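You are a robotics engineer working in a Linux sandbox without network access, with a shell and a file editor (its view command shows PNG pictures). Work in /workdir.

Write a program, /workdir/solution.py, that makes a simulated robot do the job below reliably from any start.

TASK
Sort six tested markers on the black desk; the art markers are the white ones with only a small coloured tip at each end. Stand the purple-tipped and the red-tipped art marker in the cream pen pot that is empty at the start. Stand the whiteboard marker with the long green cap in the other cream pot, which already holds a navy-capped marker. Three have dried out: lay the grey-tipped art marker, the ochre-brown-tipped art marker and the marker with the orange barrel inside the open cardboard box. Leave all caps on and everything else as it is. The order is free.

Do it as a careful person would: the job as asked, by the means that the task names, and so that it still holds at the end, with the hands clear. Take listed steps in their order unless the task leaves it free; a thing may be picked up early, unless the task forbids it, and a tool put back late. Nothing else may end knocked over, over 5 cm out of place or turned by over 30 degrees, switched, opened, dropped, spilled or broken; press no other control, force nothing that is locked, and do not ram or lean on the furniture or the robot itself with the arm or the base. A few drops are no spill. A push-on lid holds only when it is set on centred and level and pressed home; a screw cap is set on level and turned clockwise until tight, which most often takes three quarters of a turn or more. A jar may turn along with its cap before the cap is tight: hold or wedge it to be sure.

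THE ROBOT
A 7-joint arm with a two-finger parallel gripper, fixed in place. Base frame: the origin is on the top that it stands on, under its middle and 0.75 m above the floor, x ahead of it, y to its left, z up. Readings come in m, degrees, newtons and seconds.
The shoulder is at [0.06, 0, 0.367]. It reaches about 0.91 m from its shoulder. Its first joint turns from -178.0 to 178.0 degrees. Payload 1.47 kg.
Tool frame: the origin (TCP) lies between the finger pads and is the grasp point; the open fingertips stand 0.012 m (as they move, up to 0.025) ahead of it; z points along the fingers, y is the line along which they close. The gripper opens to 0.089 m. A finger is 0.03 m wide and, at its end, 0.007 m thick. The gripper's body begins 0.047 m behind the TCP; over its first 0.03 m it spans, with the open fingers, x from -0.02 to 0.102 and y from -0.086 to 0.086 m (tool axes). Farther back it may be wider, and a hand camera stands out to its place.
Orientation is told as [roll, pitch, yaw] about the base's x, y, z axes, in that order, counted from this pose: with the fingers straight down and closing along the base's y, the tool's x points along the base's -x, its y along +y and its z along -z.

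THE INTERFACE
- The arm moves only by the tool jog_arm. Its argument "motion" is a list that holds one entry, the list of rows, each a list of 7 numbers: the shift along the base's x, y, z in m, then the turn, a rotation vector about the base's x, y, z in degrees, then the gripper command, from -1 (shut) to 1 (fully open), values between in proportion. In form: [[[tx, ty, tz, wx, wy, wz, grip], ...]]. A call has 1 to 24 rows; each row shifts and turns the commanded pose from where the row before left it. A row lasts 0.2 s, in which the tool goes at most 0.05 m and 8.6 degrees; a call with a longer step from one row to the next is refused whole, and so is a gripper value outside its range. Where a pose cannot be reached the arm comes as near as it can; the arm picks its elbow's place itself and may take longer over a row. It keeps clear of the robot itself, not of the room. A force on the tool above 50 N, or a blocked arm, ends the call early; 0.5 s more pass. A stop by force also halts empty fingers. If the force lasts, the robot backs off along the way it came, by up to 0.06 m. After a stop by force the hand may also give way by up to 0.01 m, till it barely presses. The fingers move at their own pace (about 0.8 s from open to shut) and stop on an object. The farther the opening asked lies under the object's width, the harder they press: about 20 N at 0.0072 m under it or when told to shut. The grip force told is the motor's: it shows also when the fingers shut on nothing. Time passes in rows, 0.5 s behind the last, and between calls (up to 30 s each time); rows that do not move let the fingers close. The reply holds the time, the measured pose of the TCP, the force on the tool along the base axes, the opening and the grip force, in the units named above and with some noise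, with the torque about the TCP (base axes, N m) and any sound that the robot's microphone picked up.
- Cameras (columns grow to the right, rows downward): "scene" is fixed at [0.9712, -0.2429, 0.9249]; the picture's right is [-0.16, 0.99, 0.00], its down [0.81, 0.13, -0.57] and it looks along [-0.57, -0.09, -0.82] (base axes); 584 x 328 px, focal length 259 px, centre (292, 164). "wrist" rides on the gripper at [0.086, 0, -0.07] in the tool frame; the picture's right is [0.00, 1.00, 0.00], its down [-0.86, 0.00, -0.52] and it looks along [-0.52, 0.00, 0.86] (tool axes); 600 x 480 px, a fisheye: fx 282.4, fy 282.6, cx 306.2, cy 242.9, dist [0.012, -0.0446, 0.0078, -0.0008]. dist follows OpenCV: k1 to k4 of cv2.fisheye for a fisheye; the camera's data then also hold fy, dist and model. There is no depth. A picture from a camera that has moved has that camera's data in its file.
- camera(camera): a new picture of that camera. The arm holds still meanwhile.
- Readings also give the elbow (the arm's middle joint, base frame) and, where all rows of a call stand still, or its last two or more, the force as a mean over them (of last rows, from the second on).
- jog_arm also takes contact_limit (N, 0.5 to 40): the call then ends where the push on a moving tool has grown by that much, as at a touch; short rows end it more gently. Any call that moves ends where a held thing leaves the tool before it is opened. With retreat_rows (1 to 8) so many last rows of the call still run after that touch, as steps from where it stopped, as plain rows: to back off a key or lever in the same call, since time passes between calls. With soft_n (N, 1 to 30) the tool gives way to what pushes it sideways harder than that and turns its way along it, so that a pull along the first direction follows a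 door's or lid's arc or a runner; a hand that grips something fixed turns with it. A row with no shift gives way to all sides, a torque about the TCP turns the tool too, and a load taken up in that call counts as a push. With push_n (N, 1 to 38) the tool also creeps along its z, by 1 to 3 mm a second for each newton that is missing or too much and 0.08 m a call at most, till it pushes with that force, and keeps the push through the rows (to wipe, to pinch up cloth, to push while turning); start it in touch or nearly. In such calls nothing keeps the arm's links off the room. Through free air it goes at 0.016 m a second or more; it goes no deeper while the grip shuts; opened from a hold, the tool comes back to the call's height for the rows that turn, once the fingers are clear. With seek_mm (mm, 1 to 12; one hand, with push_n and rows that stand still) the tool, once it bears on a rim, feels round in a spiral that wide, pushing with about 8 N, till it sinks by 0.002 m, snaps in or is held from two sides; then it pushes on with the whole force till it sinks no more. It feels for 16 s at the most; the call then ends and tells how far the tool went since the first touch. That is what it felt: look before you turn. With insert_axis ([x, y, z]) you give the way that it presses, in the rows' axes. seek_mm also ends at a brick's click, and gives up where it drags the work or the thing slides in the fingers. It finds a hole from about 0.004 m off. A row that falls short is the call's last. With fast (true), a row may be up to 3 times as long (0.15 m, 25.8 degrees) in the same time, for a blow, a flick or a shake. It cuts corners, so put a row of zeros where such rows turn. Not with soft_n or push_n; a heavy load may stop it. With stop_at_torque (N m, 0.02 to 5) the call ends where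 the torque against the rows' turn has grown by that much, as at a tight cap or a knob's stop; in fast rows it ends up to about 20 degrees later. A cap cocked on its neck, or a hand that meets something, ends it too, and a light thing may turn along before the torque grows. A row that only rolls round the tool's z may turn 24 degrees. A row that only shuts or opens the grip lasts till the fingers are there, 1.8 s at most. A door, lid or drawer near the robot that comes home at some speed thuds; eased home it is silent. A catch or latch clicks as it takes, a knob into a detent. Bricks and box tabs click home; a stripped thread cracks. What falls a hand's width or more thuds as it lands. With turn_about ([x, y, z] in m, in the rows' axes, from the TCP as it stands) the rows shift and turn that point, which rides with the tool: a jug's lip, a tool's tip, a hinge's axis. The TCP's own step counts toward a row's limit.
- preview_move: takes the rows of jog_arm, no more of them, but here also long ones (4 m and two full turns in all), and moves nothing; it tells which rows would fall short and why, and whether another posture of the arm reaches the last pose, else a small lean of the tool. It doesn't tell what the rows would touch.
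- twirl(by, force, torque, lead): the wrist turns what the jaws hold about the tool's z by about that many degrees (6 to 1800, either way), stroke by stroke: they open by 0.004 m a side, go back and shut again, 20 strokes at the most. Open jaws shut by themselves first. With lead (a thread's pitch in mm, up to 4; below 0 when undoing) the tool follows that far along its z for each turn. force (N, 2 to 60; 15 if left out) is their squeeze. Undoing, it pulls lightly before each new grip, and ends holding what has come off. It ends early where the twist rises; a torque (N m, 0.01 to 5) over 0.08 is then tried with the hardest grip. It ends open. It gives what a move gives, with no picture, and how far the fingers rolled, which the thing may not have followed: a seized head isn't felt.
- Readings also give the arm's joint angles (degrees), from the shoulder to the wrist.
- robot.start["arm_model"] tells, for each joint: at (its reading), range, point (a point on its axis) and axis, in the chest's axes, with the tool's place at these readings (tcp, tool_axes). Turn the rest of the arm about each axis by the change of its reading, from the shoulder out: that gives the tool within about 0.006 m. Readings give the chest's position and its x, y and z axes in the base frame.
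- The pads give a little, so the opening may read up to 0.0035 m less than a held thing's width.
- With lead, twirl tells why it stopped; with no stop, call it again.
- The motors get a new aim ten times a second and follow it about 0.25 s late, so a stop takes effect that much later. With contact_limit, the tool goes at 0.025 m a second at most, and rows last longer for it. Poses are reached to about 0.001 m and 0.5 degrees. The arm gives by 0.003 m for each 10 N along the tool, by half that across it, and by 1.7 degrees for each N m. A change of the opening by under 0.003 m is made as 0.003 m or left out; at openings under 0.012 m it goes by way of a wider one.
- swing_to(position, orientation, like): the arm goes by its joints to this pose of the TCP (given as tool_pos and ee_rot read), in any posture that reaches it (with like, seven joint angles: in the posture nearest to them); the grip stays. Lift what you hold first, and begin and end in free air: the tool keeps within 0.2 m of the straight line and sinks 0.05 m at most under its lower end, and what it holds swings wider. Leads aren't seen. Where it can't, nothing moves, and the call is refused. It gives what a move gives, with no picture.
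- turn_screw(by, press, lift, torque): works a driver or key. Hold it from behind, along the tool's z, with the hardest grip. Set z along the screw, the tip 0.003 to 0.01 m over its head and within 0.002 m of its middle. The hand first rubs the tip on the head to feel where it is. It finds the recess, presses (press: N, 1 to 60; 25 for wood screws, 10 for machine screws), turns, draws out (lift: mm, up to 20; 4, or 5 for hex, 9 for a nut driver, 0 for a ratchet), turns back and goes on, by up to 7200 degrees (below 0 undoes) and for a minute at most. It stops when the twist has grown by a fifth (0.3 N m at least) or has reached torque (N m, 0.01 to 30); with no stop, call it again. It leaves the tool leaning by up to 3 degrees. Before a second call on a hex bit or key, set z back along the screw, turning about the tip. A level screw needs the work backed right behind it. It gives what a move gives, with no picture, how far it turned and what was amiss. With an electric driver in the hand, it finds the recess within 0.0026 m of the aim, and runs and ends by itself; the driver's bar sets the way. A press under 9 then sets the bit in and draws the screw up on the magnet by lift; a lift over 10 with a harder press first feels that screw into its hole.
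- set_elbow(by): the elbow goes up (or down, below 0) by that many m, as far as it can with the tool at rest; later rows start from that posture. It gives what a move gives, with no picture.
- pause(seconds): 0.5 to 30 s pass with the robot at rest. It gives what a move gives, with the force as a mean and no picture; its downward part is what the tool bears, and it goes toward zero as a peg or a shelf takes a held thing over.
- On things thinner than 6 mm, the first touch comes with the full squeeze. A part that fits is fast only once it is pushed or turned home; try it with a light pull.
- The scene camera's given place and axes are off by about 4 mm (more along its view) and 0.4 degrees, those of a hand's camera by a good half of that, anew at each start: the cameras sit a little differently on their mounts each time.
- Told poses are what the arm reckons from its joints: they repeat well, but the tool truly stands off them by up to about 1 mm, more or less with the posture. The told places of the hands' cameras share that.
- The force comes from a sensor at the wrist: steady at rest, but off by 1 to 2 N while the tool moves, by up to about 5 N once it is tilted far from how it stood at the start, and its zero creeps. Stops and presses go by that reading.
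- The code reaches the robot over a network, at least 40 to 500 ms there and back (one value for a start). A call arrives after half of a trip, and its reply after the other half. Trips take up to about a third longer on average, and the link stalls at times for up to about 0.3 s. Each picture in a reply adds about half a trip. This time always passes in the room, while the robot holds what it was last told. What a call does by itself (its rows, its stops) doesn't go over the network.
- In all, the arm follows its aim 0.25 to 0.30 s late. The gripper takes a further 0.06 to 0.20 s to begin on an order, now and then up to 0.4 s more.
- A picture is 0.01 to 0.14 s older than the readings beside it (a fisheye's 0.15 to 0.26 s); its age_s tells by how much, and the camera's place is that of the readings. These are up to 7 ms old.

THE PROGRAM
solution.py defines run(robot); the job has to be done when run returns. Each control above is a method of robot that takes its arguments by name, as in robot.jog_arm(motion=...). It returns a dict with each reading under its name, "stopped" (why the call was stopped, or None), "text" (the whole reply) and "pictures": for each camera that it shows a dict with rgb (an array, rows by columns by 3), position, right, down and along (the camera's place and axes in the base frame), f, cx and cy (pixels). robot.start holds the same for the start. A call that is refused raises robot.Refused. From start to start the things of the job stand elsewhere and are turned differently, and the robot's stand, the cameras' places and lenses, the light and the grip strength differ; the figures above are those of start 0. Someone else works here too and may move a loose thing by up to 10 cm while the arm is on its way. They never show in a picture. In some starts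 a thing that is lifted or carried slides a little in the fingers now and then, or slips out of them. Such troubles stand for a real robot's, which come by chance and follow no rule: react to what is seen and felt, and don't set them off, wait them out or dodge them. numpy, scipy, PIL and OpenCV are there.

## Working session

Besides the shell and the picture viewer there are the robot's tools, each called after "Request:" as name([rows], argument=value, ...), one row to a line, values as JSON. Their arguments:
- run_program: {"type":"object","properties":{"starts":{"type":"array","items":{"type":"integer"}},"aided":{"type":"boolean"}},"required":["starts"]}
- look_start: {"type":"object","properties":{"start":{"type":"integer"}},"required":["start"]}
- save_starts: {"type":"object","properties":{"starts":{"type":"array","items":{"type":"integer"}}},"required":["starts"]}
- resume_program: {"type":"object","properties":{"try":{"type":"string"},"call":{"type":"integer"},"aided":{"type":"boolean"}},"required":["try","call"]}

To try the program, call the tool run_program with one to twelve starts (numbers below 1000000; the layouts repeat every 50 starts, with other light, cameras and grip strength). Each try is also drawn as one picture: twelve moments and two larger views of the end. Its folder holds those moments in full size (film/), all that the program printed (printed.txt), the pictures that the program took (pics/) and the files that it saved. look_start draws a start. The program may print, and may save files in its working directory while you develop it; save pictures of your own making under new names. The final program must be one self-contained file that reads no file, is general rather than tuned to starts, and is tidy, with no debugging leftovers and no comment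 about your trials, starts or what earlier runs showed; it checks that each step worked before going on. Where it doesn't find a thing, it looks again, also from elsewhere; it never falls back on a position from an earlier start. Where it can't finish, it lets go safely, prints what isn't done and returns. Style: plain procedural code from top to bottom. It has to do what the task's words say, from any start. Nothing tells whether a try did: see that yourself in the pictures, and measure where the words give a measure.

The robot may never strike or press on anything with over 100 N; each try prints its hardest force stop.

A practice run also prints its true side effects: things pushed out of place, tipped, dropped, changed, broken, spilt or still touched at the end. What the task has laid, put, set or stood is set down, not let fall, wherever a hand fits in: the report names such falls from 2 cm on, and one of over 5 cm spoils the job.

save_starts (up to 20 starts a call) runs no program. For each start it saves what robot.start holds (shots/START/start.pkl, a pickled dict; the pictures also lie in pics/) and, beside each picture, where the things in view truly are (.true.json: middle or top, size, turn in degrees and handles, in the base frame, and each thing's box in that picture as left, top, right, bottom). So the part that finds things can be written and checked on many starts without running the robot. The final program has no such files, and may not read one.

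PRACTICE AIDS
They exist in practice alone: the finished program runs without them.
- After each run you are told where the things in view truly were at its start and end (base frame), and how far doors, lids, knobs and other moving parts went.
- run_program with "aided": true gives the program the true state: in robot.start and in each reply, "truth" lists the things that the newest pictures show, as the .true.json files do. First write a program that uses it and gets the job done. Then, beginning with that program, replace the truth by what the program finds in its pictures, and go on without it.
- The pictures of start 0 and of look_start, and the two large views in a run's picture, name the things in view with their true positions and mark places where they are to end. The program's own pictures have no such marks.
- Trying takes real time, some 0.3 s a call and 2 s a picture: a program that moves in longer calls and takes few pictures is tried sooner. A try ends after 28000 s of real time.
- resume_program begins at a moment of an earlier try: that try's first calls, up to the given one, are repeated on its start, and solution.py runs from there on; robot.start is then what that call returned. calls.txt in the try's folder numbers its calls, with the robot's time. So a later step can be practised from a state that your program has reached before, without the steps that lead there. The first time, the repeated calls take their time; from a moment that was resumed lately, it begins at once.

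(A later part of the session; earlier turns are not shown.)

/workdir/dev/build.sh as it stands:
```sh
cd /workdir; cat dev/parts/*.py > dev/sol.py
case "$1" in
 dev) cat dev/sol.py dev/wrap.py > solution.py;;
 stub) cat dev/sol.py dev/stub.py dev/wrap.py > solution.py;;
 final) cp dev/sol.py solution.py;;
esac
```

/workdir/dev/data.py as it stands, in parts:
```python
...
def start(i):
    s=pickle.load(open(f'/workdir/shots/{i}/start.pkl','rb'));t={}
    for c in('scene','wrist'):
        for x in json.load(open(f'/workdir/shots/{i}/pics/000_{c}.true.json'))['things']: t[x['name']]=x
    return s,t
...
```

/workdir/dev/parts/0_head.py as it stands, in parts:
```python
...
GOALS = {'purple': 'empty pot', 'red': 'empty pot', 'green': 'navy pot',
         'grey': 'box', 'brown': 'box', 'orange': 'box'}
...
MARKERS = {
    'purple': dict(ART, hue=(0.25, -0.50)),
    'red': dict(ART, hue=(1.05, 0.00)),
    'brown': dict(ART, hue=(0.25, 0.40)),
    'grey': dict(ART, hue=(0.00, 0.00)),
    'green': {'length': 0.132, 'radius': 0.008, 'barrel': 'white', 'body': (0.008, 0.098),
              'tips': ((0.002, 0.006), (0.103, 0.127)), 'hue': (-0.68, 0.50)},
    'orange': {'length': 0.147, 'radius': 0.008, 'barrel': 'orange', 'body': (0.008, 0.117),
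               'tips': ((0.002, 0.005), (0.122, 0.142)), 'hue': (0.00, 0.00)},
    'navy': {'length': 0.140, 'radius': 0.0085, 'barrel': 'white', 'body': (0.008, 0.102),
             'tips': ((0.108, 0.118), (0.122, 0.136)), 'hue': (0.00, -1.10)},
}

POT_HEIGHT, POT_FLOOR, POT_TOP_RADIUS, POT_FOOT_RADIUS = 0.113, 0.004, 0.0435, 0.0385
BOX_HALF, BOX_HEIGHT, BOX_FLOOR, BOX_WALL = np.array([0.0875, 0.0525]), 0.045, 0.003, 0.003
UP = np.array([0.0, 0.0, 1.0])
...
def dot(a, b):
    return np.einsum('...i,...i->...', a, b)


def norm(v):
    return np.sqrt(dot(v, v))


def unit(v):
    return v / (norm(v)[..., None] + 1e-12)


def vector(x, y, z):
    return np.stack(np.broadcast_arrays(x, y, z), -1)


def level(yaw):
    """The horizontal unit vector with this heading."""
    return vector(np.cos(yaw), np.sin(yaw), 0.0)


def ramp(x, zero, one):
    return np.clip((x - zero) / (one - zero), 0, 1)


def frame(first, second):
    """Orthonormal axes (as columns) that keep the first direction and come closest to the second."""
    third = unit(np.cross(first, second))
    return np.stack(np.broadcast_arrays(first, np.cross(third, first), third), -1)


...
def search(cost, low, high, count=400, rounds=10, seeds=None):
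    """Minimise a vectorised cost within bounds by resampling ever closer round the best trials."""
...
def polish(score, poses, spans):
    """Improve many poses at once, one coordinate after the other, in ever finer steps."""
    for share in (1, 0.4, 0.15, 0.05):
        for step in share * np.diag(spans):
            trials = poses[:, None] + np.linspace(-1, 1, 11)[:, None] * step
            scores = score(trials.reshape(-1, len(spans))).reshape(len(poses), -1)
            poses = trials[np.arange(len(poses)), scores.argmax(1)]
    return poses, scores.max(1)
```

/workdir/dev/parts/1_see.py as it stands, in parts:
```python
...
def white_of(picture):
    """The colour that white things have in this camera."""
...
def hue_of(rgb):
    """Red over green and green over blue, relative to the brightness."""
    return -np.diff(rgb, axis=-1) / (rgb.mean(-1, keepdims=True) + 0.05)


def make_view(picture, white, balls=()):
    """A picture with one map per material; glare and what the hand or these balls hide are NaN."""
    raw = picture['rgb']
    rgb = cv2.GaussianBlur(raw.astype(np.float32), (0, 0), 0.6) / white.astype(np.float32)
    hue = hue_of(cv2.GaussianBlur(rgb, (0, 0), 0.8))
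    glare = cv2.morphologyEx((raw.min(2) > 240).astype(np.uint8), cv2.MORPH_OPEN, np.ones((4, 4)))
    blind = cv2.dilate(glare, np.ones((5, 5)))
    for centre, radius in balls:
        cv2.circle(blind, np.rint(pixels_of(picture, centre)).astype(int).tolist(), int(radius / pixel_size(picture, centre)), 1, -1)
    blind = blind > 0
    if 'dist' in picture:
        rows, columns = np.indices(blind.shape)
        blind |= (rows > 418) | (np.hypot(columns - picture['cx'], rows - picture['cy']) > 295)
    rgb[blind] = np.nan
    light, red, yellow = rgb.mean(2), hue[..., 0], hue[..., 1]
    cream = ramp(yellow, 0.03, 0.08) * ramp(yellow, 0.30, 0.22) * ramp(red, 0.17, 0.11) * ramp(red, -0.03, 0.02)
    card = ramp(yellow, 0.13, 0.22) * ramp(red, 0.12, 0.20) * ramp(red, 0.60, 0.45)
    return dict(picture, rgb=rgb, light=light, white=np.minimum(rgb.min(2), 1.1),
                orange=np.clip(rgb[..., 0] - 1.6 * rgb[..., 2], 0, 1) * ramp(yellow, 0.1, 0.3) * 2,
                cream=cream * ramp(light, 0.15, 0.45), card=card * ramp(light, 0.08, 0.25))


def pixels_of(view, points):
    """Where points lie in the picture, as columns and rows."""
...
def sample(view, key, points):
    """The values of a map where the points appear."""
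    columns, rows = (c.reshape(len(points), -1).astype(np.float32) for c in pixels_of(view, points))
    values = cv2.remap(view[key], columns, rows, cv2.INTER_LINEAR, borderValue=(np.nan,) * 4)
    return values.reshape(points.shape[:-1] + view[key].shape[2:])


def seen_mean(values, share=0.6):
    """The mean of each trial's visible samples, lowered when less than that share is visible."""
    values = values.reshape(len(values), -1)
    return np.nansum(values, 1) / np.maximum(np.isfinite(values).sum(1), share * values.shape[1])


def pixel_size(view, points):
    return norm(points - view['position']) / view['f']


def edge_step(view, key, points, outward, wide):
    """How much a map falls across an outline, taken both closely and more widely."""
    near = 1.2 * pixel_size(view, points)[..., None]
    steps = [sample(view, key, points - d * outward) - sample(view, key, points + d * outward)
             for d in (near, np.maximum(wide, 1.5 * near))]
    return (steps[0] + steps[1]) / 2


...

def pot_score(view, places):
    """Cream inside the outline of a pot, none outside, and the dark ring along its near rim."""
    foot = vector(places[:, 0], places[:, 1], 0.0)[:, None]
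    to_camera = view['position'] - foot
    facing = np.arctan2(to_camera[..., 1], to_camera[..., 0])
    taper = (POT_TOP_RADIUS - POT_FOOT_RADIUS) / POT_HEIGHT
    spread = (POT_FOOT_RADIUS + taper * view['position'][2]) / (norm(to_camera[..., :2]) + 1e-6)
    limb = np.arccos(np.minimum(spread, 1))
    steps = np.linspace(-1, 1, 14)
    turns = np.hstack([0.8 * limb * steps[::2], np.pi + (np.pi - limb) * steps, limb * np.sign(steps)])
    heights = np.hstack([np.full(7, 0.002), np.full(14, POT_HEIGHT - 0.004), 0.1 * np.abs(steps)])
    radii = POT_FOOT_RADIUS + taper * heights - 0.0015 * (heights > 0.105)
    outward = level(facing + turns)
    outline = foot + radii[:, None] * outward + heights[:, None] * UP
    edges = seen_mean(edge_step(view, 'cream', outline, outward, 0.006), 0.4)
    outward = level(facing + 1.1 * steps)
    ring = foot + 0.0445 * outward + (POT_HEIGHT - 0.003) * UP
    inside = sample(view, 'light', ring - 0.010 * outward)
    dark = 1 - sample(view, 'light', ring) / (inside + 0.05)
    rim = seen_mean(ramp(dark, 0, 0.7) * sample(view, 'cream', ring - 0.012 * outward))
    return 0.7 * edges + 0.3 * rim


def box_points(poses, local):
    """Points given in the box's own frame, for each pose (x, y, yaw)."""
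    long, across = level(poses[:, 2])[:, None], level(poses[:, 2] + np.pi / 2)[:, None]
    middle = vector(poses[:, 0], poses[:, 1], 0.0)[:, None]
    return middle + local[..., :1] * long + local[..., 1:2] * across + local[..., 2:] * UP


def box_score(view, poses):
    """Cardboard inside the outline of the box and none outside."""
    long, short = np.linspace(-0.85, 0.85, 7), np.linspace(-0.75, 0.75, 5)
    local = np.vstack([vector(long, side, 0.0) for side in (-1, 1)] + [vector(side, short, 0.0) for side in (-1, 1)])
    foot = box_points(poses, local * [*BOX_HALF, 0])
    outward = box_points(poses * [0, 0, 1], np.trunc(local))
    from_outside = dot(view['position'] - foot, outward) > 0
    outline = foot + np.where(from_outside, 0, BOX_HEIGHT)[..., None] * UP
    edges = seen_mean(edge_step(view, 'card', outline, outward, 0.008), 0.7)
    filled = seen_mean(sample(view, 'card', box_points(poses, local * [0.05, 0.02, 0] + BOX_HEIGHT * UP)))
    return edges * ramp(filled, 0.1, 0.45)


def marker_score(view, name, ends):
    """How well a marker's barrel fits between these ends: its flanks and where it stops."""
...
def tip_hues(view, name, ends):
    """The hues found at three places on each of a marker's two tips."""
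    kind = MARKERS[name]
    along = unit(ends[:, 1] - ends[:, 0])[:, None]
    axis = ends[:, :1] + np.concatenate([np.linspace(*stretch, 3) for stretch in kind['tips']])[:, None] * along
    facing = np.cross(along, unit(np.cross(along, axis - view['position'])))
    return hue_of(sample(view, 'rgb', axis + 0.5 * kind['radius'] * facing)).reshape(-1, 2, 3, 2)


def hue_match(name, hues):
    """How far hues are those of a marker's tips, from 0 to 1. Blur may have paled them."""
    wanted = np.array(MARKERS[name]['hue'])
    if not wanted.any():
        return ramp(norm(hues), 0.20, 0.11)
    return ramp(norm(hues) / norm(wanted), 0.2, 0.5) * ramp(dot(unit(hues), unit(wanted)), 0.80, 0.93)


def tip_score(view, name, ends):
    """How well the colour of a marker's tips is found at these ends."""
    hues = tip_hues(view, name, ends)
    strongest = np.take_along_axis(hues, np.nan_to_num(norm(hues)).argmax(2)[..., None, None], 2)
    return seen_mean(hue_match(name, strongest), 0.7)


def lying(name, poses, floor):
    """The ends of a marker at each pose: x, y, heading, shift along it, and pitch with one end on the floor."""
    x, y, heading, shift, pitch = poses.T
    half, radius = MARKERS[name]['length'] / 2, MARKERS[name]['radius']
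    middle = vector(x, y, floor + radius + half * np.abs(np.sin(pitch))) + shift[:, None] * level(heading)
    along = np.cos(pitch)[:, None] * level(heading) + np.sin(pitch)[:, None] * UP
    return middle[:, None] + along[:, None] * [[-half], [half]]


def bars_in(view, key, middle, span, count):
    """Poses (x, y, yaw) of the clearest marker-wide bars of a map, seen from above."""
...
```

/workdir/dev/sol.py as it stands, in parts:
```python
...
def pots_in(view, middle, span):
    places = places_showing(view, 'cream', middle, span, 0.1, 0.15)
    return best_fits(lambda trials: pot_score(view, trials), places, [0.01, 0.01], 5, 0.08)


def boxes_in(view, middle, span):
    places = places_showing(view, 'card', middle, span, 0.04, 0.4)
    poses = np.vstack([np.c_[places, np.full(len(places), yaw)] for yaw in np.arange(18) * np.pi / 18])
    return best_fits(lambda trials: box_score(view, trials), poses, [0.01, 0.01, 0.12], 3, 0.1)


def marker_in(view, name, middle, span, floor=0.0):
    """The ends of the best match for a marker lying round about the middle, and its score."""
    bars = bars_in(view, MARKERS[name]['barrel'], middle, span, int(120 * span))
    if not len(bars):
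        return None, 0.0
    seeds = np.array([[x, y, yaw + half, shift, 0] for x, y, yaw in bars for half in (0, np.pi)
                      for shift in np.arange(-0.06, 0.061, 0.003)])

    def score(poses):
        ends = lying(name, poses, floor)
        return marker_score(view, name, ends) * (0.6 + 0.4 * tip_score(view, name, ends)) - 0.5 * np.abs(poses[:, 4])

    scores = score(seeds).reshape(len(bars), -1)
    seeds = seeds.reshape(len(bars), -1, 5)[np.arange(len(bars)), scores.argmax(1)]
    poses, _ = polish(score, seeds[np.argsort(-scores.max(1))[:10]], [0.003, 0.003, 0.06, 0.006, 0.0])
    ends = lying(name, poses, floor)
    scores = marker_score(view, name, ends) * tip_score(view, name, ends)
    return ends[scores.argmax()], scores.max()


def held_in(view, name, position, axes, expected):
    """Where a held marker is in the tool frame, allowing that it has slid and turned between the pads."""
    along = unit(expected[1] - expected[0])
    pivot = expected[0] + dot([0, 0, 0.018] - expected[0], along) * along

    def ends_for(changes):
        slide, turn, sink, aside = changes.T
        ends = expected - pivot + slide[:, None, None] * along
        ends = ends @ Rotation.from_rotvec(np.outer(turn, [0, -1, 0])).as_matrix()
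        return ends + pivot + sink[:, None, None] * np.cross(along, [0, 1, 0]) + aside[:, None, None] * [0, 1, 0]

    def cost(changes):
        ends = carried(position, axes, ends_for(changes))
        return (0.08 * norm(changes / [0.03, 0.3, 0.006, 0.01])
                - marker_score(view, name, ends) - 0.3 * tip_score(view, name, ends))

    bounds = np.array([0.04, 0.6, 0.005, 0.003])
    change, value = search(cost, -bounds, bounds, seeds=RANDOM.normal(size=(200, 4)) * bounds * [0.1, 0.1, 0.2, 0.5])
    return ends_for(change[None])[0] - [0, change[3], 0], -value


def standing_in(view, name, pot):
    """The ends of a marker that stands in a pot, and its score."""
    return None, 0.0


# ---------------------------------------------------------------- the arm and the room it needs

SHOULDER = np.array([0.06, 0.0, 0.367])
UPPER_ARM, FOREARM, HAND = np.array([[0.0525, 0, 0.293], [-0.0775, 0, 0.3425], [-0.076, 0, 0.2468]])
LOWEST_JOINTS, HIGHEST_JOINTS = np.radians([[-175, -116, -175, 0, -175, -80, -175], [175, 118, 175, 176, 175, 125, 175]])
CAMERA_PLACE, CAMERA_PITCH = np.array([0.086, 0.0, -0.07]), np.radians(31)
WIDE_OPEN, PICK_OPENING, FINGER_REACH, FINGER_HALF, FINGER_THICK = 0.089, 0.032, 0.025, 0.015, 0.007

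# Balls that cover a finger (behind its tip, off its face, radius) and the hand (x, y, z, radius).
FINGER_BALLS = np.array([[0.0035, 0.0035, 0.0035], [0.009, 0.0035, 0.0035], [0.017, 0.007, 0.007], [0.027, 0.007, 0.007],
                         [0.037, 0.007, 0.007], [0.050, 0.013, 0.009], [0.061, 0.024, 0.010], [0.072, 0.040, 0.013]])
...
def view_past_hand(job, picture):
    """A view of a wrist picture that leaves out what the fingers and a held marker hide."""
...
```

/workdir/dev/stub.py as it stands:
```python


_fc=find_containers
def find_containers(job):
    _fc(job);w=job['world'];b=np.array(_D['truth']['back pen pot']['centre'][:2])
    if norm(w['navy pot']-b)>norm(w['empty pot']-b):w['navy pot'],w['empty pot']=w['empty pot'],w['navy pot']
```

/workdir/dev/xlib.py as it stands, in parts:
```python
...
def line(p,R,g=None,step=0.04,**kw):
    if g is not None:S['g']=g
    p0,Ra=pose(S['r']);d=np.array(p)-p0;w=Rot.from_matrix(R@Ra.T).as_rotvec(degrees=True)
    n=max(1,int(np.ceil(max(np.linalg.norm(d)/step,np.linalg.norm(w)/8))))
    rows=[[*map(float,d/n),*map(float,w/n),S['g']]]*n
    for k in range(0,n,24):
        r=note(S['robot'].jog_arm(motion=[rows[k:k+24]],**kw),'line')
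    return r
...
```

View /workdir/view/a.png

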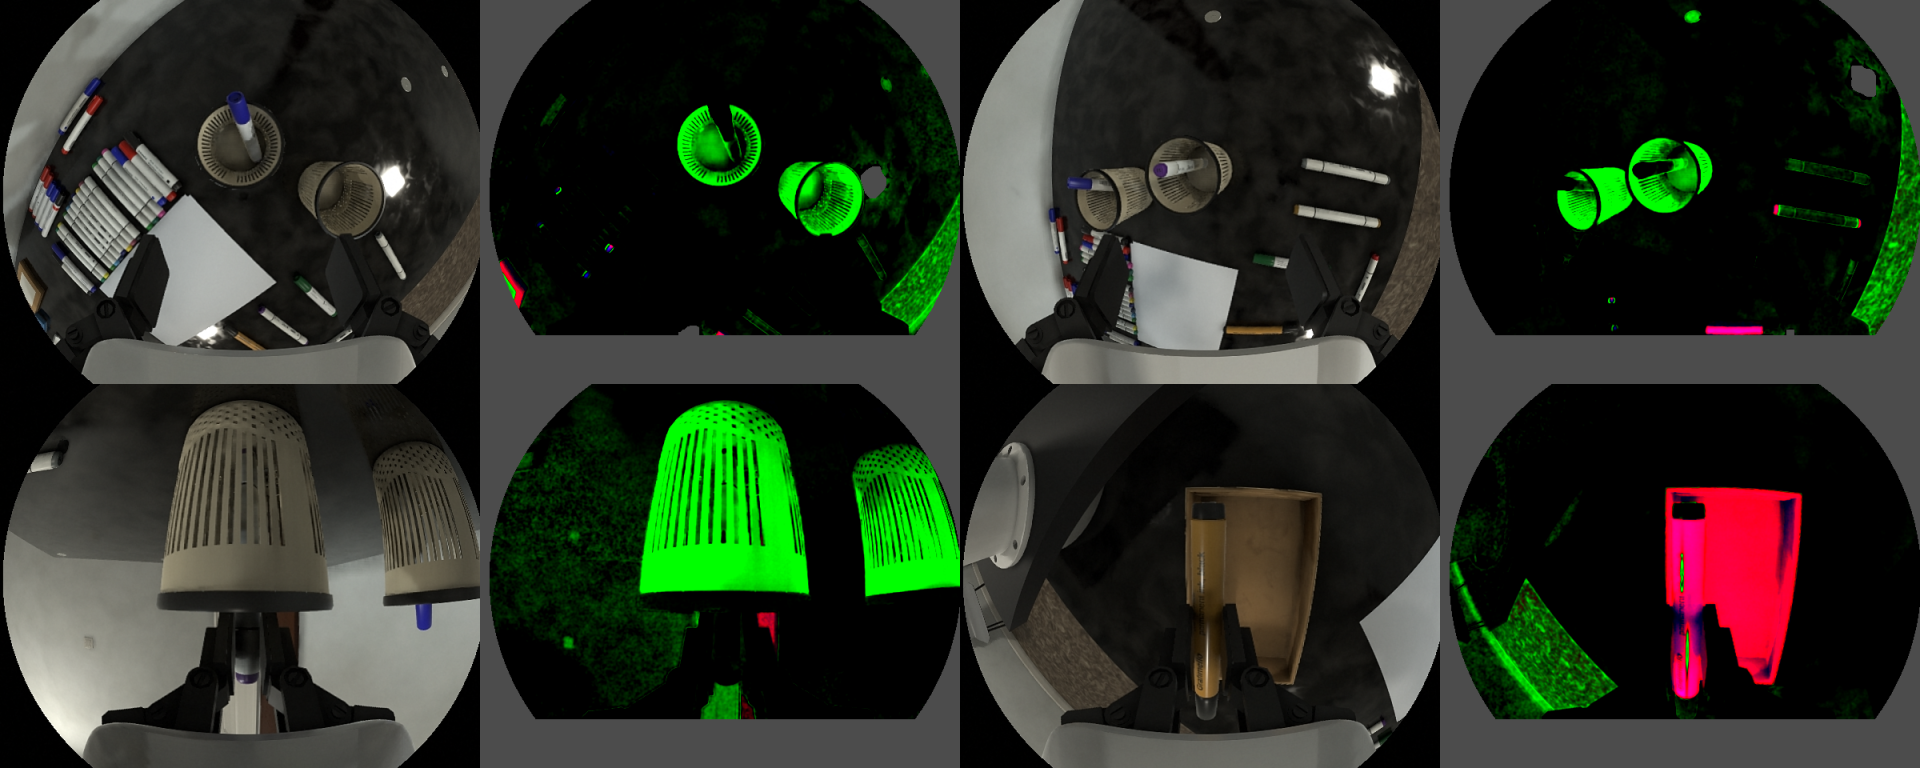

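View /workdir/view/b.png

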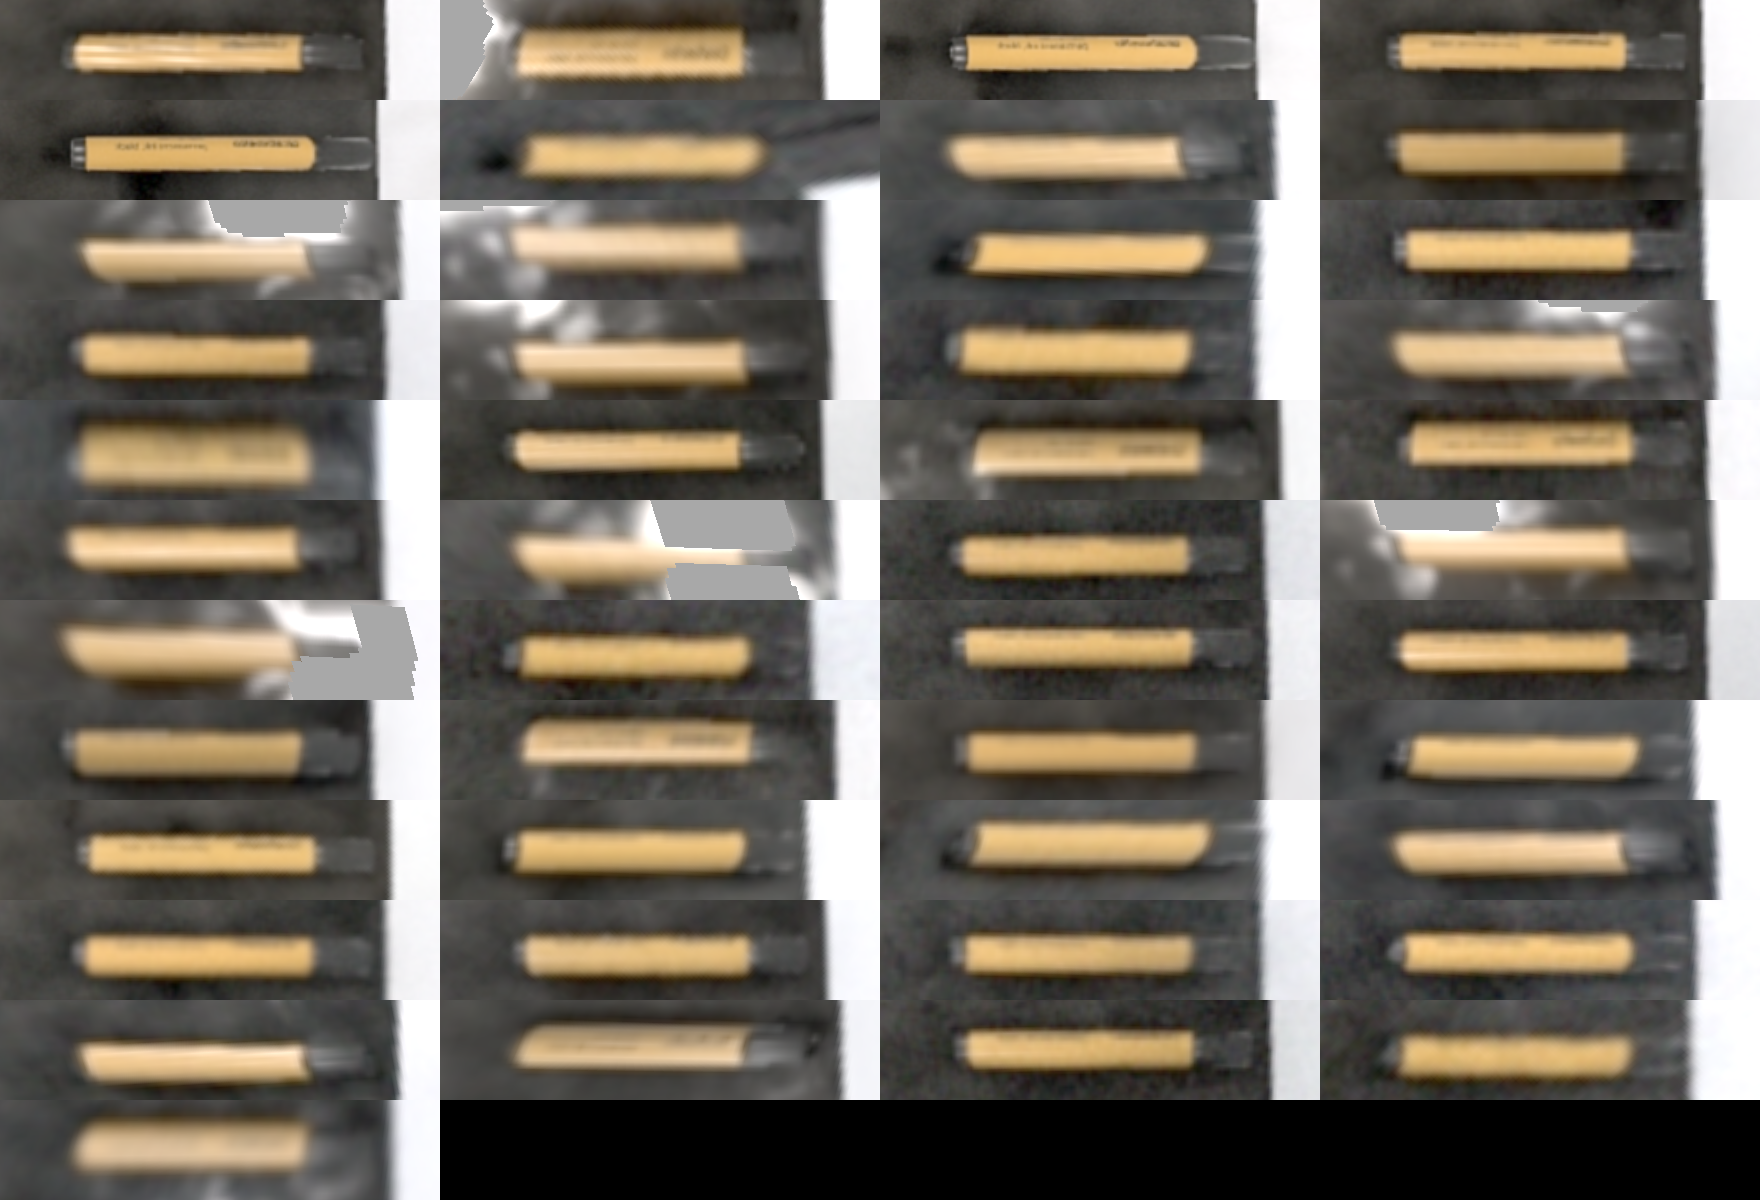

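```bash
cd /workdir; python3 - <<'E'
s=open('dev/parts/0_head.py').read()
a=s.index("    'green': {");b=s.index("POT_HEIGHT,")
s=s[:a]+'''    'green': {'length': 0.132, 'radius': 0.008, 'barrel': 'white', 'body': (0.008, 0.098),
              'tips': ((0.002, 0.006), (0.103, 0.112), (0.118, 0.128)), 'hue': (-0.68, 0.50)},
    'orange': {'length': 0.147, 'radius': 0.008, 'barrel': 'orange', 'body': (0.008, 0.117),
               'tips': ((0.003, 0.004), (0.124, 0.128), (0.134, 0.140)), 'hue': (0.00, 0.00)},
    'navy': {'length': 0.142, 'radius': 0.0085, 'barrel': 'white', 'body': (0.008, 0.105),
             'tips': ((0.002, 0.006), (0.110, 0.120), (0.126, 0.138)), 'hue': (0.00, -1.10)},
}

'''+s[b:]
open('dev/parts/0_head.py','w').write(s)

s=open('dev/parts/1_see.py').read()
a=s.index('def pot_score');b=s.index('def box_points')
s=s[:a]+'''def pot_score(view, places):
    """How well a pot fits at these places: cream inside its dark rim, and cream up to its outline."""
    foot = vector(places[:, 0], places[:, 1], 0.0)[:, None]
    outward = level(np.arange(24) * np.pi / 12)
    rim = foot + POT_TOP_RADIUS * outward + (POT_HEIGHT - 0.003) * UP
    across = unit(np.cross(np.cross(UP, outward), rim - view['position']))
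    across *= np.sign(dot(across, outward))[..., None]
    inside = rim - (0.004 + 1.2 * pixel_size(view, rim))[..., None] * across
    darker = 1 - sample(view, 'light', rim) / (sample(view, 'light', inside) + 0.03)
    ring = seen_mean(ramp(darker, 0, 0.7) * ramp(sample(view, 'cream', inside), 0.05, 0.5), 0.5)

    to_camera = view['position'] - foot
    facing = np.arctan2(to_camera[..., 1], to_camera[..., 0])
    taper = (POT_TOP_RADIUS - POT_FOOT_RADIUS) / POT_HEIGHT
    limb = np.arccos(np.minimum((POT_FOOT_RADIUS + taper * view['position'][2]) / (norm(to_camera[..., :2]) + 1e-6), 1))
    steps = np.linspace(-1, 1, 14)
    outward = level(facing + np.hstack([0.8 * limb * steps[::2], limb * np.sign(steps), np.pi + (np.pi - limb) * steps]))
    heights = np.hstack([np.full(7, 0.002), 0.1 * np.abs(steps), np.full(14, POT_HEIGHT - 0.004)])
    radii = POT_FOOT_RADIUS + taper * heights - 0.0015 * (heights > 0.105)
    edges = edge_step(view, 'cream', foot + radii[:, None] * outward + heights[:, None] * UP, outward, 0.006)
    side_shown = ramp(limb[:, 0], 0.5, 1.1)
    outline = (side_shown * seen_mean(edges[:, :21], 0.4) + 0.7 * seen_mean(edges[:, 21:], 0.4)) / (side_shown + 0.7)
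    return np.sqrt(np.maximum(outline, 0) * (0.1 + 0.9 * ring))


'''+s[b:]
s=s.replace("outward, 0.008), 0.7)","outward, 0.008), 0.5)").replace("BOX_HEIGHT * UP)))","BOX_HEIGHT * UP)), 0.3)")
s=s.replace('''"""The hues found at three places on each of a marker's two tips."""''','''"""The hues found at three places on each coloured stretch of a marker."""''').replace(".reshape(-1, 2, 3, 2)",".reshape(len(ends), -1, 3, 2)")
s=s.replace('''def lying(name''','''def standing_score(view, name, foot, top):
    """How well a marker fits in a pot, seen from above: a coloured top, and a barrel that hides the cream."""
    radius, along = MARKERS[name]['radius'], unit(top - foot)[:, None]
    head = top[:, None] - 0.002 * along
    sight = unit(head - view['position'])
    axes = frame(sight, along + 0.001 * view['right'])
    turns = np.arange(8)[:, None] * np.pi / 4
    round_head = np.cos(turns) * axes[..., 1] + np.sin(turns) * axes[..., 2]
    inner, outer = (hue_match(name, hue_of(sample(view, 'rgb', head + size * radius * round_head))) for size in (0.55, 1.4))
    coloured = seen_mean(inner) - 0.6 * seen_mean(outer[:, [0, 1, 2, 6, 7]])
    axis = foot[:, None] + np.linspace(0.004, 0.095, 10)[:, None] * along
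    side = unit(np.cross(along + 0.001 * view['right'], axis - view['position']))
    flanks = [edge_step(view, 'cream', axis + radius * s, -s, 0.004) for s in (side, -side)]
    barrel = 0.5 * seen_mean(np.hstack(flanks)) + 0.5 * seen_mean(1 - sample(view, 'cream', axis))
    return coloured * (0.4 + 0.6 * barrel)


def lying(name''')
open('dev/parts/1_see.py','w').write(s)

s=open('dev/parts/2_find.py').read()
a=s.index('def marker_in');b=s.index('def held_in')
s=s[:a]+'''def marker_in(view, name, middle, span, floor=0.0, pitches=(0.0,)):
    """The ends of the best match for a marker lying round about the middle, and its score."""
    bars = bars_in(view, MARKERS[name]['barrel'], middle, span, int(120 * span))
    if not len(bars):
        return None, 0.0

    def score(poses):
        return marker_score(view, name, lying(name, poses, floor)) - 0.3 * np.abs(poses[:, 4])

    shifts = np.arange(-0.06, 0.061, 0.003)
    seeds = np.array([[[x, y, yaw + half, shift, pitch] for shift in shifts]
                      for x, y, yaw in bars for half in (0, np.pi) for pitch in pitches])
    scores = score(seeds.reshape(-1, 5)).reshape(len(seeds), -1)
    seeds = seeds[np.arange(len(seeds)), scores.argmax(1)][np.argsort(-scores.max(1))[:24]]
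    poses, scores = polish(score, seeds, [0.003, 0.003, 0.06, 0.005, 0.0])
    ends = lying(name, poses, floor)
    scores = scores * tip_score(view, name, ends)
    return ends[scores.argmax()], scores.max()


'''+s[b:]
a=s.index('def standing_in')
s=s[:a]+'''def standing_in(view, name, pot):
    """The foot and the top of a marker that stands in a pot, and its score."""
    def ends_for(trials):
        foot = vector(*(pot + trials[:, :2]).T, POT_FLOOR + 0.002)
        return foot, foot + MARKERS[name]['length'] * unit(vector(*(trials[:, 2:] - trials[:, :2]).T, POT_HEIGHT))

    def cost(trials):
        through_wall = np.maximum(norm(trials[:, :2]) - 0.031, 0) + np.maximum(norm(trials[:, 2:]) - 0.037, 0)
        return 30 * through_wall - standing_score(view, name, *ends_for(trials))

    best, value = search(cost, np.full(4, -0.038), np.full(4, 0.038), count=1000)
    return np.vstack(ends_for(best[None])), -value


'''
open('dev/parts/2_find.py','w').write(s)
E
sed -i 's/for step in share \* np.diag(spans):/for step in share * np.diag(spans)[np.nonzero(spans)]:/' dev/parts/0_head.py
sh dev/build.sh
cat > dev/t_pots.py <<'E'
import sys,time;sys.path.insert(0,'/workdir/dev')
from sol import *;import data,show
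np.set_printoptions(precision=3,suppress=True,linewidth=200)
for cam in('scene','wrist'):
  for i in range(0,40,1 if cam=='scene' else 4):
    s,t=data.start(i);p=s['pictures'][cam];v=make_view(p,white_of(p));t0=time.time()
    P=pots_in(v,SHOULDER,1.0);T=[data.pot(t,n) for n in('front','back')];B=boxes_in(v,SHOULDER,1.0);b=data.box(t)
    print(cam,i,'pots',' '.join('%.2f/%.0f'%(c,1e3*min(norm(x-y) for y in T)) for x,c in P[:4]),'| box',' '.join('%.2f/%.0f/%.0f'%(c,1e3*norm(x[:2]-b[:2]),(np.degrees(x[2]-b[2])+90)%180-90) for x,c in B[:2]),'%.1fs'%(time.time()-t0))
E
cat > dev/t_log.py <<'E'
import sys,time;sys.path.insert(0,'/workdir/dev')
from sol import *;import data,show
np.set_printoptions(precision=1,suppress=True,linewidth=200)
L=show.log(7);s,t=data.start(2)
for k in (1,2,26,27,28,29,47,48,49,50,51,52,53,60,61,62,68,69,70,71,77,121):
    e=L[k];v=view_past_hand(e['job'],e['picture']);o='%3d %s'%(k,e['job']['held'])
    for n in('front','back'):
        p=data.pot(t,n);P=pots_in(v,p,0.05)
        o+=' | '+' '.join('%.2f %s'%(c,1e3*(x-p)) for x,c in P[:1])
        if P and P[0][1]>0.4 and not e['job']['held']:
            for m in ('navy','purple','red','green'):
                en,c=standing_in(v,m,P[0][0]);o+=' %s %.2f'%(m[0],c)+(' %s'%np.round(1e3*(en[:,:2]-p)).ravel() if c>0.3 else '')
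    print(o)
for k in (3,10,11,12,13):
    e=L[k];v=view_past_hand(e['job'],e['picture']);b=data.box(t);print(k,[(round(c,2),1e3*(x-b)[:2],np.degrees(x-b)[2]) for x,c in boxes_in(v,b,0.14)])
for k in (4,5,6,7,8,15,19,21,23,24,32,41,51,53,121):
    e=L[k];v=view_past_hand(e['job'],e['picture']);T={x['name']:x for x in e['truth']};o='%3d'%k;t0=time.time()
    for n in GOALS:
        en,c=marker_in(v,n,np.array([0.7,0.05,0]),0.3)
        o+=' %s %.2f'%(n[:3],c)
        if data.KEY[n] in T and c>0.3:o+='/%.0f'%(1e3*norm(en.mean(0)-data.ends(T,n).mean(0)))
    print(o,'%.1fs'%(time.time()-t0))
E
python3 dev/t_log.py & python3 dev/t_pots.py > /tmp/o.txt; wait; cat /tmp/o.txt
```

```text
  1 None | 0.67 [ 0.9 -3.6] n -0.00 p -0.00 r -0.00 g -0.00 | 0.64 [ 1.1 -4.4] n 0.83 [19. -3. 25. 24.] p 0.62 [17. -5. 24. 30.] r -0.00 g -0.00
  2 None | 0.70 [ 0.1 -2.9] n -0.00 p -0.00 r -0.00 g -0.00 | 0.70 [ 0.  -2.3] n 0.82 [ 6. 28. 29. 15.] p 0.60 [ 5. 27. 29. 11.] r 0.10 g -0.00
 26 purple | 0.70 [ 0.3 -2.5] | 0.66 [-0.2 -2.5]
 27 purple | 0.71 [-0.1 -1.8] | 0.71 [-0.4 -1.6]
 28 purple | 0.72 [ 0.8 -2.6] | 0.62 [ 0.5 -2.8]
 29 purple | 0.77 [-0.7 -2.5] | 0.73 [ 0.1 -2.2]
 47 purple | 0.76 [-0.5 -2.2] | 0.75 [ 0.5 -2.8]
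 48 purple | 0.59 [-0.2 -1.9] | 0.57 [ 0.9 -2. ]
 49 purple | 0.29 [-4.5 -2.4] | 0.36 [-40. -64.]
 50 None | 0.64 [-0.9 -3.3] n 0.55 [10.  2.  9.  2.] p 0.89 [ 9.  2.  6. -0.] r 0.00 g -0.00 | 0.68 [ 0.2 -2.6] n 0.86 [ 8. 27. 27. 14.] p 0.60 [ 6. 28. 28. 13.] r -0.00 g -0.00
 51 None | 0.64 [-0.6 -2. ] n 0.57 [5. 1. 9. 2.] p 0.92 [ 5. -2.  7.  1.] r -0.00 g -0.00 | 0.65 [ 0.5 -2.4] n 0.87 [ 7. 28. 27. 16.] p 0.63 [ 6. 26. 30. 18.] r -0.00 g -0.00
 52 None | 0.70 [-0.4 -3.6] n 0.55 [ 1. 27.  7.  4.] p 0.84 [ 2. 24.  8.  2.] r -0.00 g -0.00 | 0.65 [ 0.3 -2. ] n 0.68 [ 2. 29. 31. 13.] p 0.52 [ 1. 29. 32.  6.] r 0.53 [  6.  26. -45. -13.] g -0.00
 53 None | 0.60 [-0.5 -3.1] n 0.35 [-26. -19.  14.  -7.] p 0.69 [-26. -21.  11.   2.] r 0.00 g -0.00 | 0.63 [ 0.1 -3.3] n 0.87 [14. -4. 25. 24.] p 0.65 [13. -2. 24. 30.] r -0.00 g -0.00
 60 red | 0.57 [ 0.  -1.6] | 0.64 [ 0.5 -2.1]
 61 red | 0.25 [-58.1 -46. ] | 0.31 [-41.  -55.3]
 62 None | 0.61 [-1.2 -3. ] n 0.52 [15. 19.  9.  3.] p 0.85 [8. 2. 6. 0.] r 0.82 [-14.  -6. -13. -11.] g -0.00 | 0.66 [ 0.  -2.7] n 0.87 [ 7. 27. 27. 14.] p 0.62 [ 7. 28. 26. 16.] r -0.00 g -0.00
 68 green | 0.57 [ 0.7 -3. ] | 0.57 [-0.1 -3.9]
 69 green | 0.63 [-0.4 -2.7] | 0.60 [-1.6 -3.5]
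 70 green | 0.47 [ 0.1 -3.9] | 0.66 [ 1.9 -2.5]
 71 green | 0.65 [ 0.1 -3.2] | 0.33 [-8.8 -9.9]
 77 green | 0.50 [ 0.3 -2.9] | 0.61 [ 0.9 -4. ]
121 None | 0.51 [-0.1 -3.2] n 0.36 [  2. -32.  13.  -4.] p 0.76 [  2. -29.   8.  -0.] r 0.75 [  9. -26. -11. -13.] g -0.00 | 0.59 [-0.8 -3.5] n 0.85 [14. -1. 27. 26.] p 0.64 [13. -4. 25. 29.] r -0.00 g -0.00
3 [(np.float64(0.7), array([ 0.4, -2.9]), np.float64(-0.23148196453785183))]
10 [(np.float64(0.73), array([ 0.8, -2.1]), np.float64(1.074861808360434)), (np.float64(0.15), array([33.2, 94. ]), np.float64(-87.00000000000001))]
11 [(np.float64(0.8), array([-0.8, -2. ]), np.float64(-0.300236899953543))]
12 [(np.float64(0.83), array([-2. , -1.3]), np.float64(-0.43774677078495094))]
13 [(np.float64(0.56), array([2.2, 4. ]), np.float64(-2.5003948332559163)), (np.float64(0.09), array([ 98.2, -52. ]), np.float64(20.24980258337204))]
  4 pur 0.87/3 red 0.92/3 gre 0.87/2 gre 0.56/3 bro 0.32/267 ora 0.84/25 0.6s
  5 pur 0.44/1 red 0.42/3 gre 0.77/2 gre 0.84/4 bro 0.89/4 ora 0.89/24 0.6s
  6 pur 0.87/2 red 0.85/1 gre 0.86/1 gre 0.82/3 bro 0.88/2 ora 0.85/2 0.6s
  7 pur 0.90/2 red 0.90/2 gre 0.88/2 gre 0.86/3 bro 0.90/3 ora 0.82/3 0.6s
  8 pur 0.85/2 red 0.86/2 gre 0.86/1 gre 0.55/4 bro 0.89/2 ora 0.85/2 0.6s
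 15 pur 0.89/2 red 0.89/1 gre 0.88/2 gre 0.85/2 bro 0.90/2 ora 0.03 0.5s
 19 pur 0.89/2 red 0.59/2 gre 0.87/2 gre 0.86/2 bro 0.58/2 ora 0.90/3 0.6s
 21 pur 0.89/2 red 0.57/3 gre 0.87/2 gre 0.86/3 bro 0.88/3 ora 0.92/21 0.6s
 23 pur 0.88/3 red 0.58/3 gre 0.87/2 gre 0.86/4 bro 0.89/3 ora 0.92/20 0.6s
 24 pur 0.84/2 red 0.90/3 gre 0.85/1 gre 0.83/2 bro 0.86/2 ora 0.81/4 0.6s
 32 pur 0.87/2 red 0.91/2 gre 0.87/2 gre 0.56/4 bro 0.89/3 ora 0.88/21 0.6s
 41 pur 0.88/3 red 0.90/3 gre 0.88/2 gre 0.56/3 bro 0.85/2 ora 0.89/22 0.6s
 51 pur 0.00 red 0.60/3 gre 0.00 gre 0.83/4 bro 0.88/4 ora 0.80/2 0.6s
 53 pur 0.00 red 0.53/9 gre 0.89/4 gre 0.84/4 bro 0.51/4 ora 0.85/5 0.6s
121 pur 0.00 red 0.00 gre 0.87/4 gre 0.85/4 bro 0.51/4 ora 0.80/3 0.6s
scene 0 pots 0.62/8 0.60/8 0.49/697 0.25/1384 | box 0.91/9/1 0.23/93/-2 0.3s
scene 1 pots 0.88/16 0.70/16 0.42/73 0.36/75 | box 0.93/11/-0 0.15/539/20 0.1s
scene 2 pots 0.89/10 0.71/10 0.30/675 0.27/93 | box 0.95/9/0 0.32/122/1 0.1s
scene 3 pots 0.75/4 0.65/5 0.23/858 0.23/603 | box 0.91/5/-0 0.30/465/52 0.2s
scene 4 pots 0.73/17 0.54/18 0.35/72 0.35/651 | box 0.85/19/0 0.28/89/-5 0.2s
scene 5 pots 0.80/13 0.67/16 0.36/81 0.33/877 | box 0.88/16/0 0.16/567/-35 0.1s
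scene 6 pots 0.92/8 0.65/11 0.39/95 0.31/95 | box 0.79/12/-1 0.16/372/-27 0.2s
scene 7 pots 0.79/5 0.52/4 0.38/85 0.37/613 | box 0.86/9/-0 0.31/143/-23 0.2s
scene 8 pots 0.80/10 0.63/12 0.37/83 0.35/688 | box 0.77/8/0 0.30/109/-1 0.2s
scene 9 pots 0.88/7 0.71/7 0.35/81 0.22/739 | box 0.84/6/-1 0.09/459/16 0.1s
scene 10 pots 0.69/10 0.65/10 0.29/621 0.29/81 | box 0.65/14/-0 0.29/652/20 0.2s
scene 11 pots 0.84/9 0.70/7 0.39/79 0.33/75 | box 0.81/11/-1 0.23/547/5 0.1s
scene 12 pots 0.88/3 0.70/4 0.39/81 0.35/84 | box 0.87/8/-1 0.22/104/-10 0.1s
scene 13 pots 0.84/16 0.72/16 0.40/103 0.40/105 | box 0.92/10/-1 0.18/567/-45 0.2s
scene 14 pots 0.94/6 0.70/8 0.32/88 0.32/89 | box 0.89/5/1 0.1s
scene 15 pots 0.78/11 0.65/11 0.31/1109 0.26/614 | box 0.92/17/1 0.29/549/-19 0.2s
scene 16 pots 0.90/11 0.65/13 0.42/73 0.37/76 | box 0.93/10/1 0.18/571/26 0.2s
scene 17 pots 0.74/15 0.69/17 0.37/70 0.20/73 | box 0.91/10/0 0.17/117/15 0.1s
scene 18 pots 0.83/3 0.61/2 0.36/635 0.23/463 | box 0.93/3/0 0.22/104/-4 0.2s
scene 19 pots 0.86/3 0.69/4 0.37/90 0.34/91 | box 0.90/4/-0 0.15/370/-7 0.1s
scene 20 pots 0.74/10 0.67/11 0.33/675 0.29/1362 | box 0.86/12/0 0.16/418/8 0.2s
scene 21 pots 0.84/8 0.70/9 0.32/84 0.27/786 | box 0.88/8/-0 0.08/99/74 0.1s
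scene 22 pots 0.74/11 0.64/12 0.25/1064 0.23/966 | box 0.84/17/-0 0.46/707/-73 0.2s
scene 23 pots 0.82/2 0.67/3 0.31/612 0.27/661 | box 0.94/4/-0 0.23/103/0 0.2s
scene 24 pots 0.88/6 0.67/9 0.24/401 0.23/885 | box 0.84/15/-0 0.04/620/-46 0.1s
scene 25 pots 0.87/5 0.77/6 0.38/84 0.26/84 | box 0.96/6/0 0.24/110/0 0.1s
scene 26 pots 0.89/6 0.74/7 0.29/966 0.25/899 | box 0.86/6/1 0.09/107/82 0.1s
scene 27 pots 0.86/16 0.43/20 0.27/102 0.25/698 | box 0.88/13/0 0.15/554/-21 0.1s
scene 28 pots 0.79/12 0.67/13 0.35/679 0.29/864 | box 0.84/16/-1 0.32/602/16 0.2s
scene 29 pots 0.71/6 0.65/6 0.31/1118 0.31/659 | box 0.91/7/0 0.30/494/58 0.2s
scene 30 pots 0.81/3 0.74/1 0.35/691 0.32/83 | box 0.93/5/1 0.24/109/1 0.2s
scene 31 pots 0.90/10 0.82/8 0.36/90 0.33/94 | box 0.94/6/-0 0.16/513/80 0.1s
scene 32 pots 0.90/12 0.74/13 0.39/83 0.29/811 | box 0.95/11/0 0.23/575/-48 0.1s
scene 33 pots 0.91/11 0.78/14 0.40/77 0.31/82 | box 0.92/12/0 0.17/563/77 0.1s
scene 34 pots 0.88/12 0.65/12 0.34/610 0.33/78 | box 0.83/18/0 0.21/581/-63 0.2s
scene 35 pots 0.94/5 0.78/6 0.43/91 0.37/88 | box 0.89/7/1 0.20/478/-5 0.1s
scene 36 pots 0.70/12 0.63/9 0.36/81 0.24/567 | box 0.85/6/1 0.23/106/41 0.2s
scene 37 pots 0.89/2 0.75/1 0.35/85 0.31/87 | box 0.94/2/-0 0.22/110/5 0.1s
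scene 38 pots 0.83/7 0.79/7 0.36/89 0.23/887 | box 0.95/6/-0 0.23/108/-3 0.1s
scene 39 pots 0.76/3 0.66/2 0.39/85 0.21/884 | box 0.83/2/2 0.35/588/-76 0.2s
wrist 0 pots 0.81/3 0.56/6 0.41/90 0.41/90 | box 0.93/4/-0 0.22/511/-65 0.2s
wrist 4 pots 0.68/5 0.59/3 0.31/83 0.30/83 | box 0.66/6/0 0.30/661/11 0.2s
wrist 8 pots 0.75/2 0.67/3 0.32/89 0.30/88 | box 0.61/10/-2 0.27/710/11 0.2s
wrist 12 pots 0.75/4 0.30/458 0.30/31 0.26/86 | box 0.83/5/-0 0.18/101/33 0.2s
wrist 16 pots 0.66/12 0.66/10 0.33/97 0.32/94 | box 0.67/2/0 0.14/552/7 0.2s
wrist 20 pots 0.72/9 0.35/92 0.30/828 0.28/553 | box 0.92/3/-0 0.23/108/-5 0.2s
wrist 24 pots 0.64/6 0.63/6 0.28/700 0.24/605 | box 0.32/57/-6 0.19/110/3 0.1s
wrist 28 pots 0.67/8 0.47/4 0.38/91 0.30/615 | box 0.84/5/-0 0.2s
wrist 32 pots 0.71/2 0.37/5 0.31/89 0.28/90 | box 0.92/1/0 0.19/588/80 0.1s
wrist 36 pots 0.65/1 0.56/2 0.24/615 0.20/669 | box 0.21/28/-18 0.16/498/-59 0.1s
```

```bash
cd /workdir; python3 - <<'E'
s=open('dev/parts/1_see.py').read()
a=s.index('def standing_score');b=s.index('def lying(')
s=s[:a]+'''def round_about(view, points, toward, radius):
    """Five points on the half circle round each point that faces this way in the picture."""
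    axes = frame(unit(points - view['position']), toward + 0.001 * view['right'])
    turns = np.linspace(-1.5, 1.5, 5)[:, None]
    return points + radius * (np.cos(turns) * axes[..., 1] + np.sin(turns) * axes[..., 2])


def standing_score(view, name, foot, top):
    """How well a marker fits in a pot, seen from above: a coloured top, and a barrel paler than the pot."""
    radius, along = MARKERS[name]['radius'], unit(top - foot)[:, None]
    head = top[:, None] - 0.002 * along
    on, over, beyond = (seen_mean(hue_match(name, hue_of(sample(view, 'rgb', round_about(view, head, along, size * radius)))))
                        for size in (-0.55, 0.55, 1.4))
    axis = foot[:, None] + np.linspace(0.008, 0.095, 10)[:, None] * along
    side = unit(np.cross(along + 0.001 * view['right'], axis - view['position']))
    flanks = seen_mean(np.hstack([edge_step(view, 'pale', axis + radius * s, s, 0.004) for s in (side, -side)]))
    past_foot = seen_mean(sample(view, 'pale', round_about(view, foot[:, None], -along, 1.4 * radius)))
    barrel = 0.4 * flanks + 0.35 * seen_mean(sample(view, 'pale', axis)) + 0.25 * (1 - past_foot)
    return ((on + over) / 2 - 0.6 * beyond) * (0.4 + 0.6 * barrel)


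'''+s[b:]
s=s.replace("cream=cream * ramp(light, 0.15, 0.45),","pale=ramp(yellow, 0.16, 0.08) * ramp(light, 0.08, 0.2), cream=cream * ramp(light, 0.15, 0.45),")
open('dev/parts/1_see.py','w').write(s)
E
sh dev/build.sh
cat > dev/t_stand.py <<'E'
import sys,time;sys.path.insert(0,'/workdir/dev')
from sol import *;import data,show
np.set_printoptions(precision=2,suppress=True,linewidth=200)
L=show.log(7);s,t=data.start(2);ims=[]
for k,n,ms in ((1,'back',['navy']),(53,'back',['navy']),(121,'back',['navy']),(50,'front',['purple']),(62,'front',['purple','red']),(52,'front',['purple'])):
    e=L[k];v=view_past_hand(e['job'],e['picture']);p=data.pot(t,n);P=pots_in(v,p,0.05)[0][0]
    c,r=map(int,pixels_of(v,np.array([*P,0.08])));cut=lambda im:cv2.resize(im[r-70:r+70,c-70:c+70],None,fx=3,fy=3,interpolation=cv2.INTER_CUBIC)
    im=cut((np.nan_to_num(v['rgb']).clip(0,1)*255).astype(np.uint8));h=hue_of(cv2.GaussianBlur(v['rgb'],(0,0),0.8))
    m=cut((np.nan_to_num(np.dstack([v['pale'],h[...,1]*3,h[...,1]*3])).clip(0,1)*255).astype(np.uint8))
    for name in ms:
        en,sc=standing_in(v,name,P);print(k,name,'%.2f'%sc,np.round(1e3*(en[:,:2]-P)).ravel(),hue_of(sample(v,'rgb',en[1:][None]))[0])
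        x,y=pixels_of(v,en);pts=[(int((a-c+70)*3+1),int((b-r+70)*3+1)) for a,b in zip(x,y)];cv2.line(im,*pts,(255,255,0),1);cv2.circle(im,pts[0],5,(0,255,0),1)
    ims.append(np.vstack([im,m]))
cv2.imwrite('view/a.png',np.hstack(ims)[:,:,::-1])
E
python3 dev/t_stand.py
```

```text
1 navy 0.95 [  8. -23.  25.  30.] [[-0.01 -0.97]]
53 navy 0.94 [  7. -23.  26.  30.] [[ 0.   -0.95]]
121 navy 0.94 [  8. -23.  26.  30.] [[-0.03 -0.95]]
50 purple 0.98 [7. 3. 7. 3.] [[ 0.43 -0.82]]
62 purple 0.97 [31.  1. 12.  3.] [[ 0.41 -0.75]]
62 red 0.97 [ -9. -24. -10. -11.] [[ 1.42 -0.03]]
52 purple 0.87 [ 7. 22. 11.  1.] [[ 0.39 -0.73]]
```

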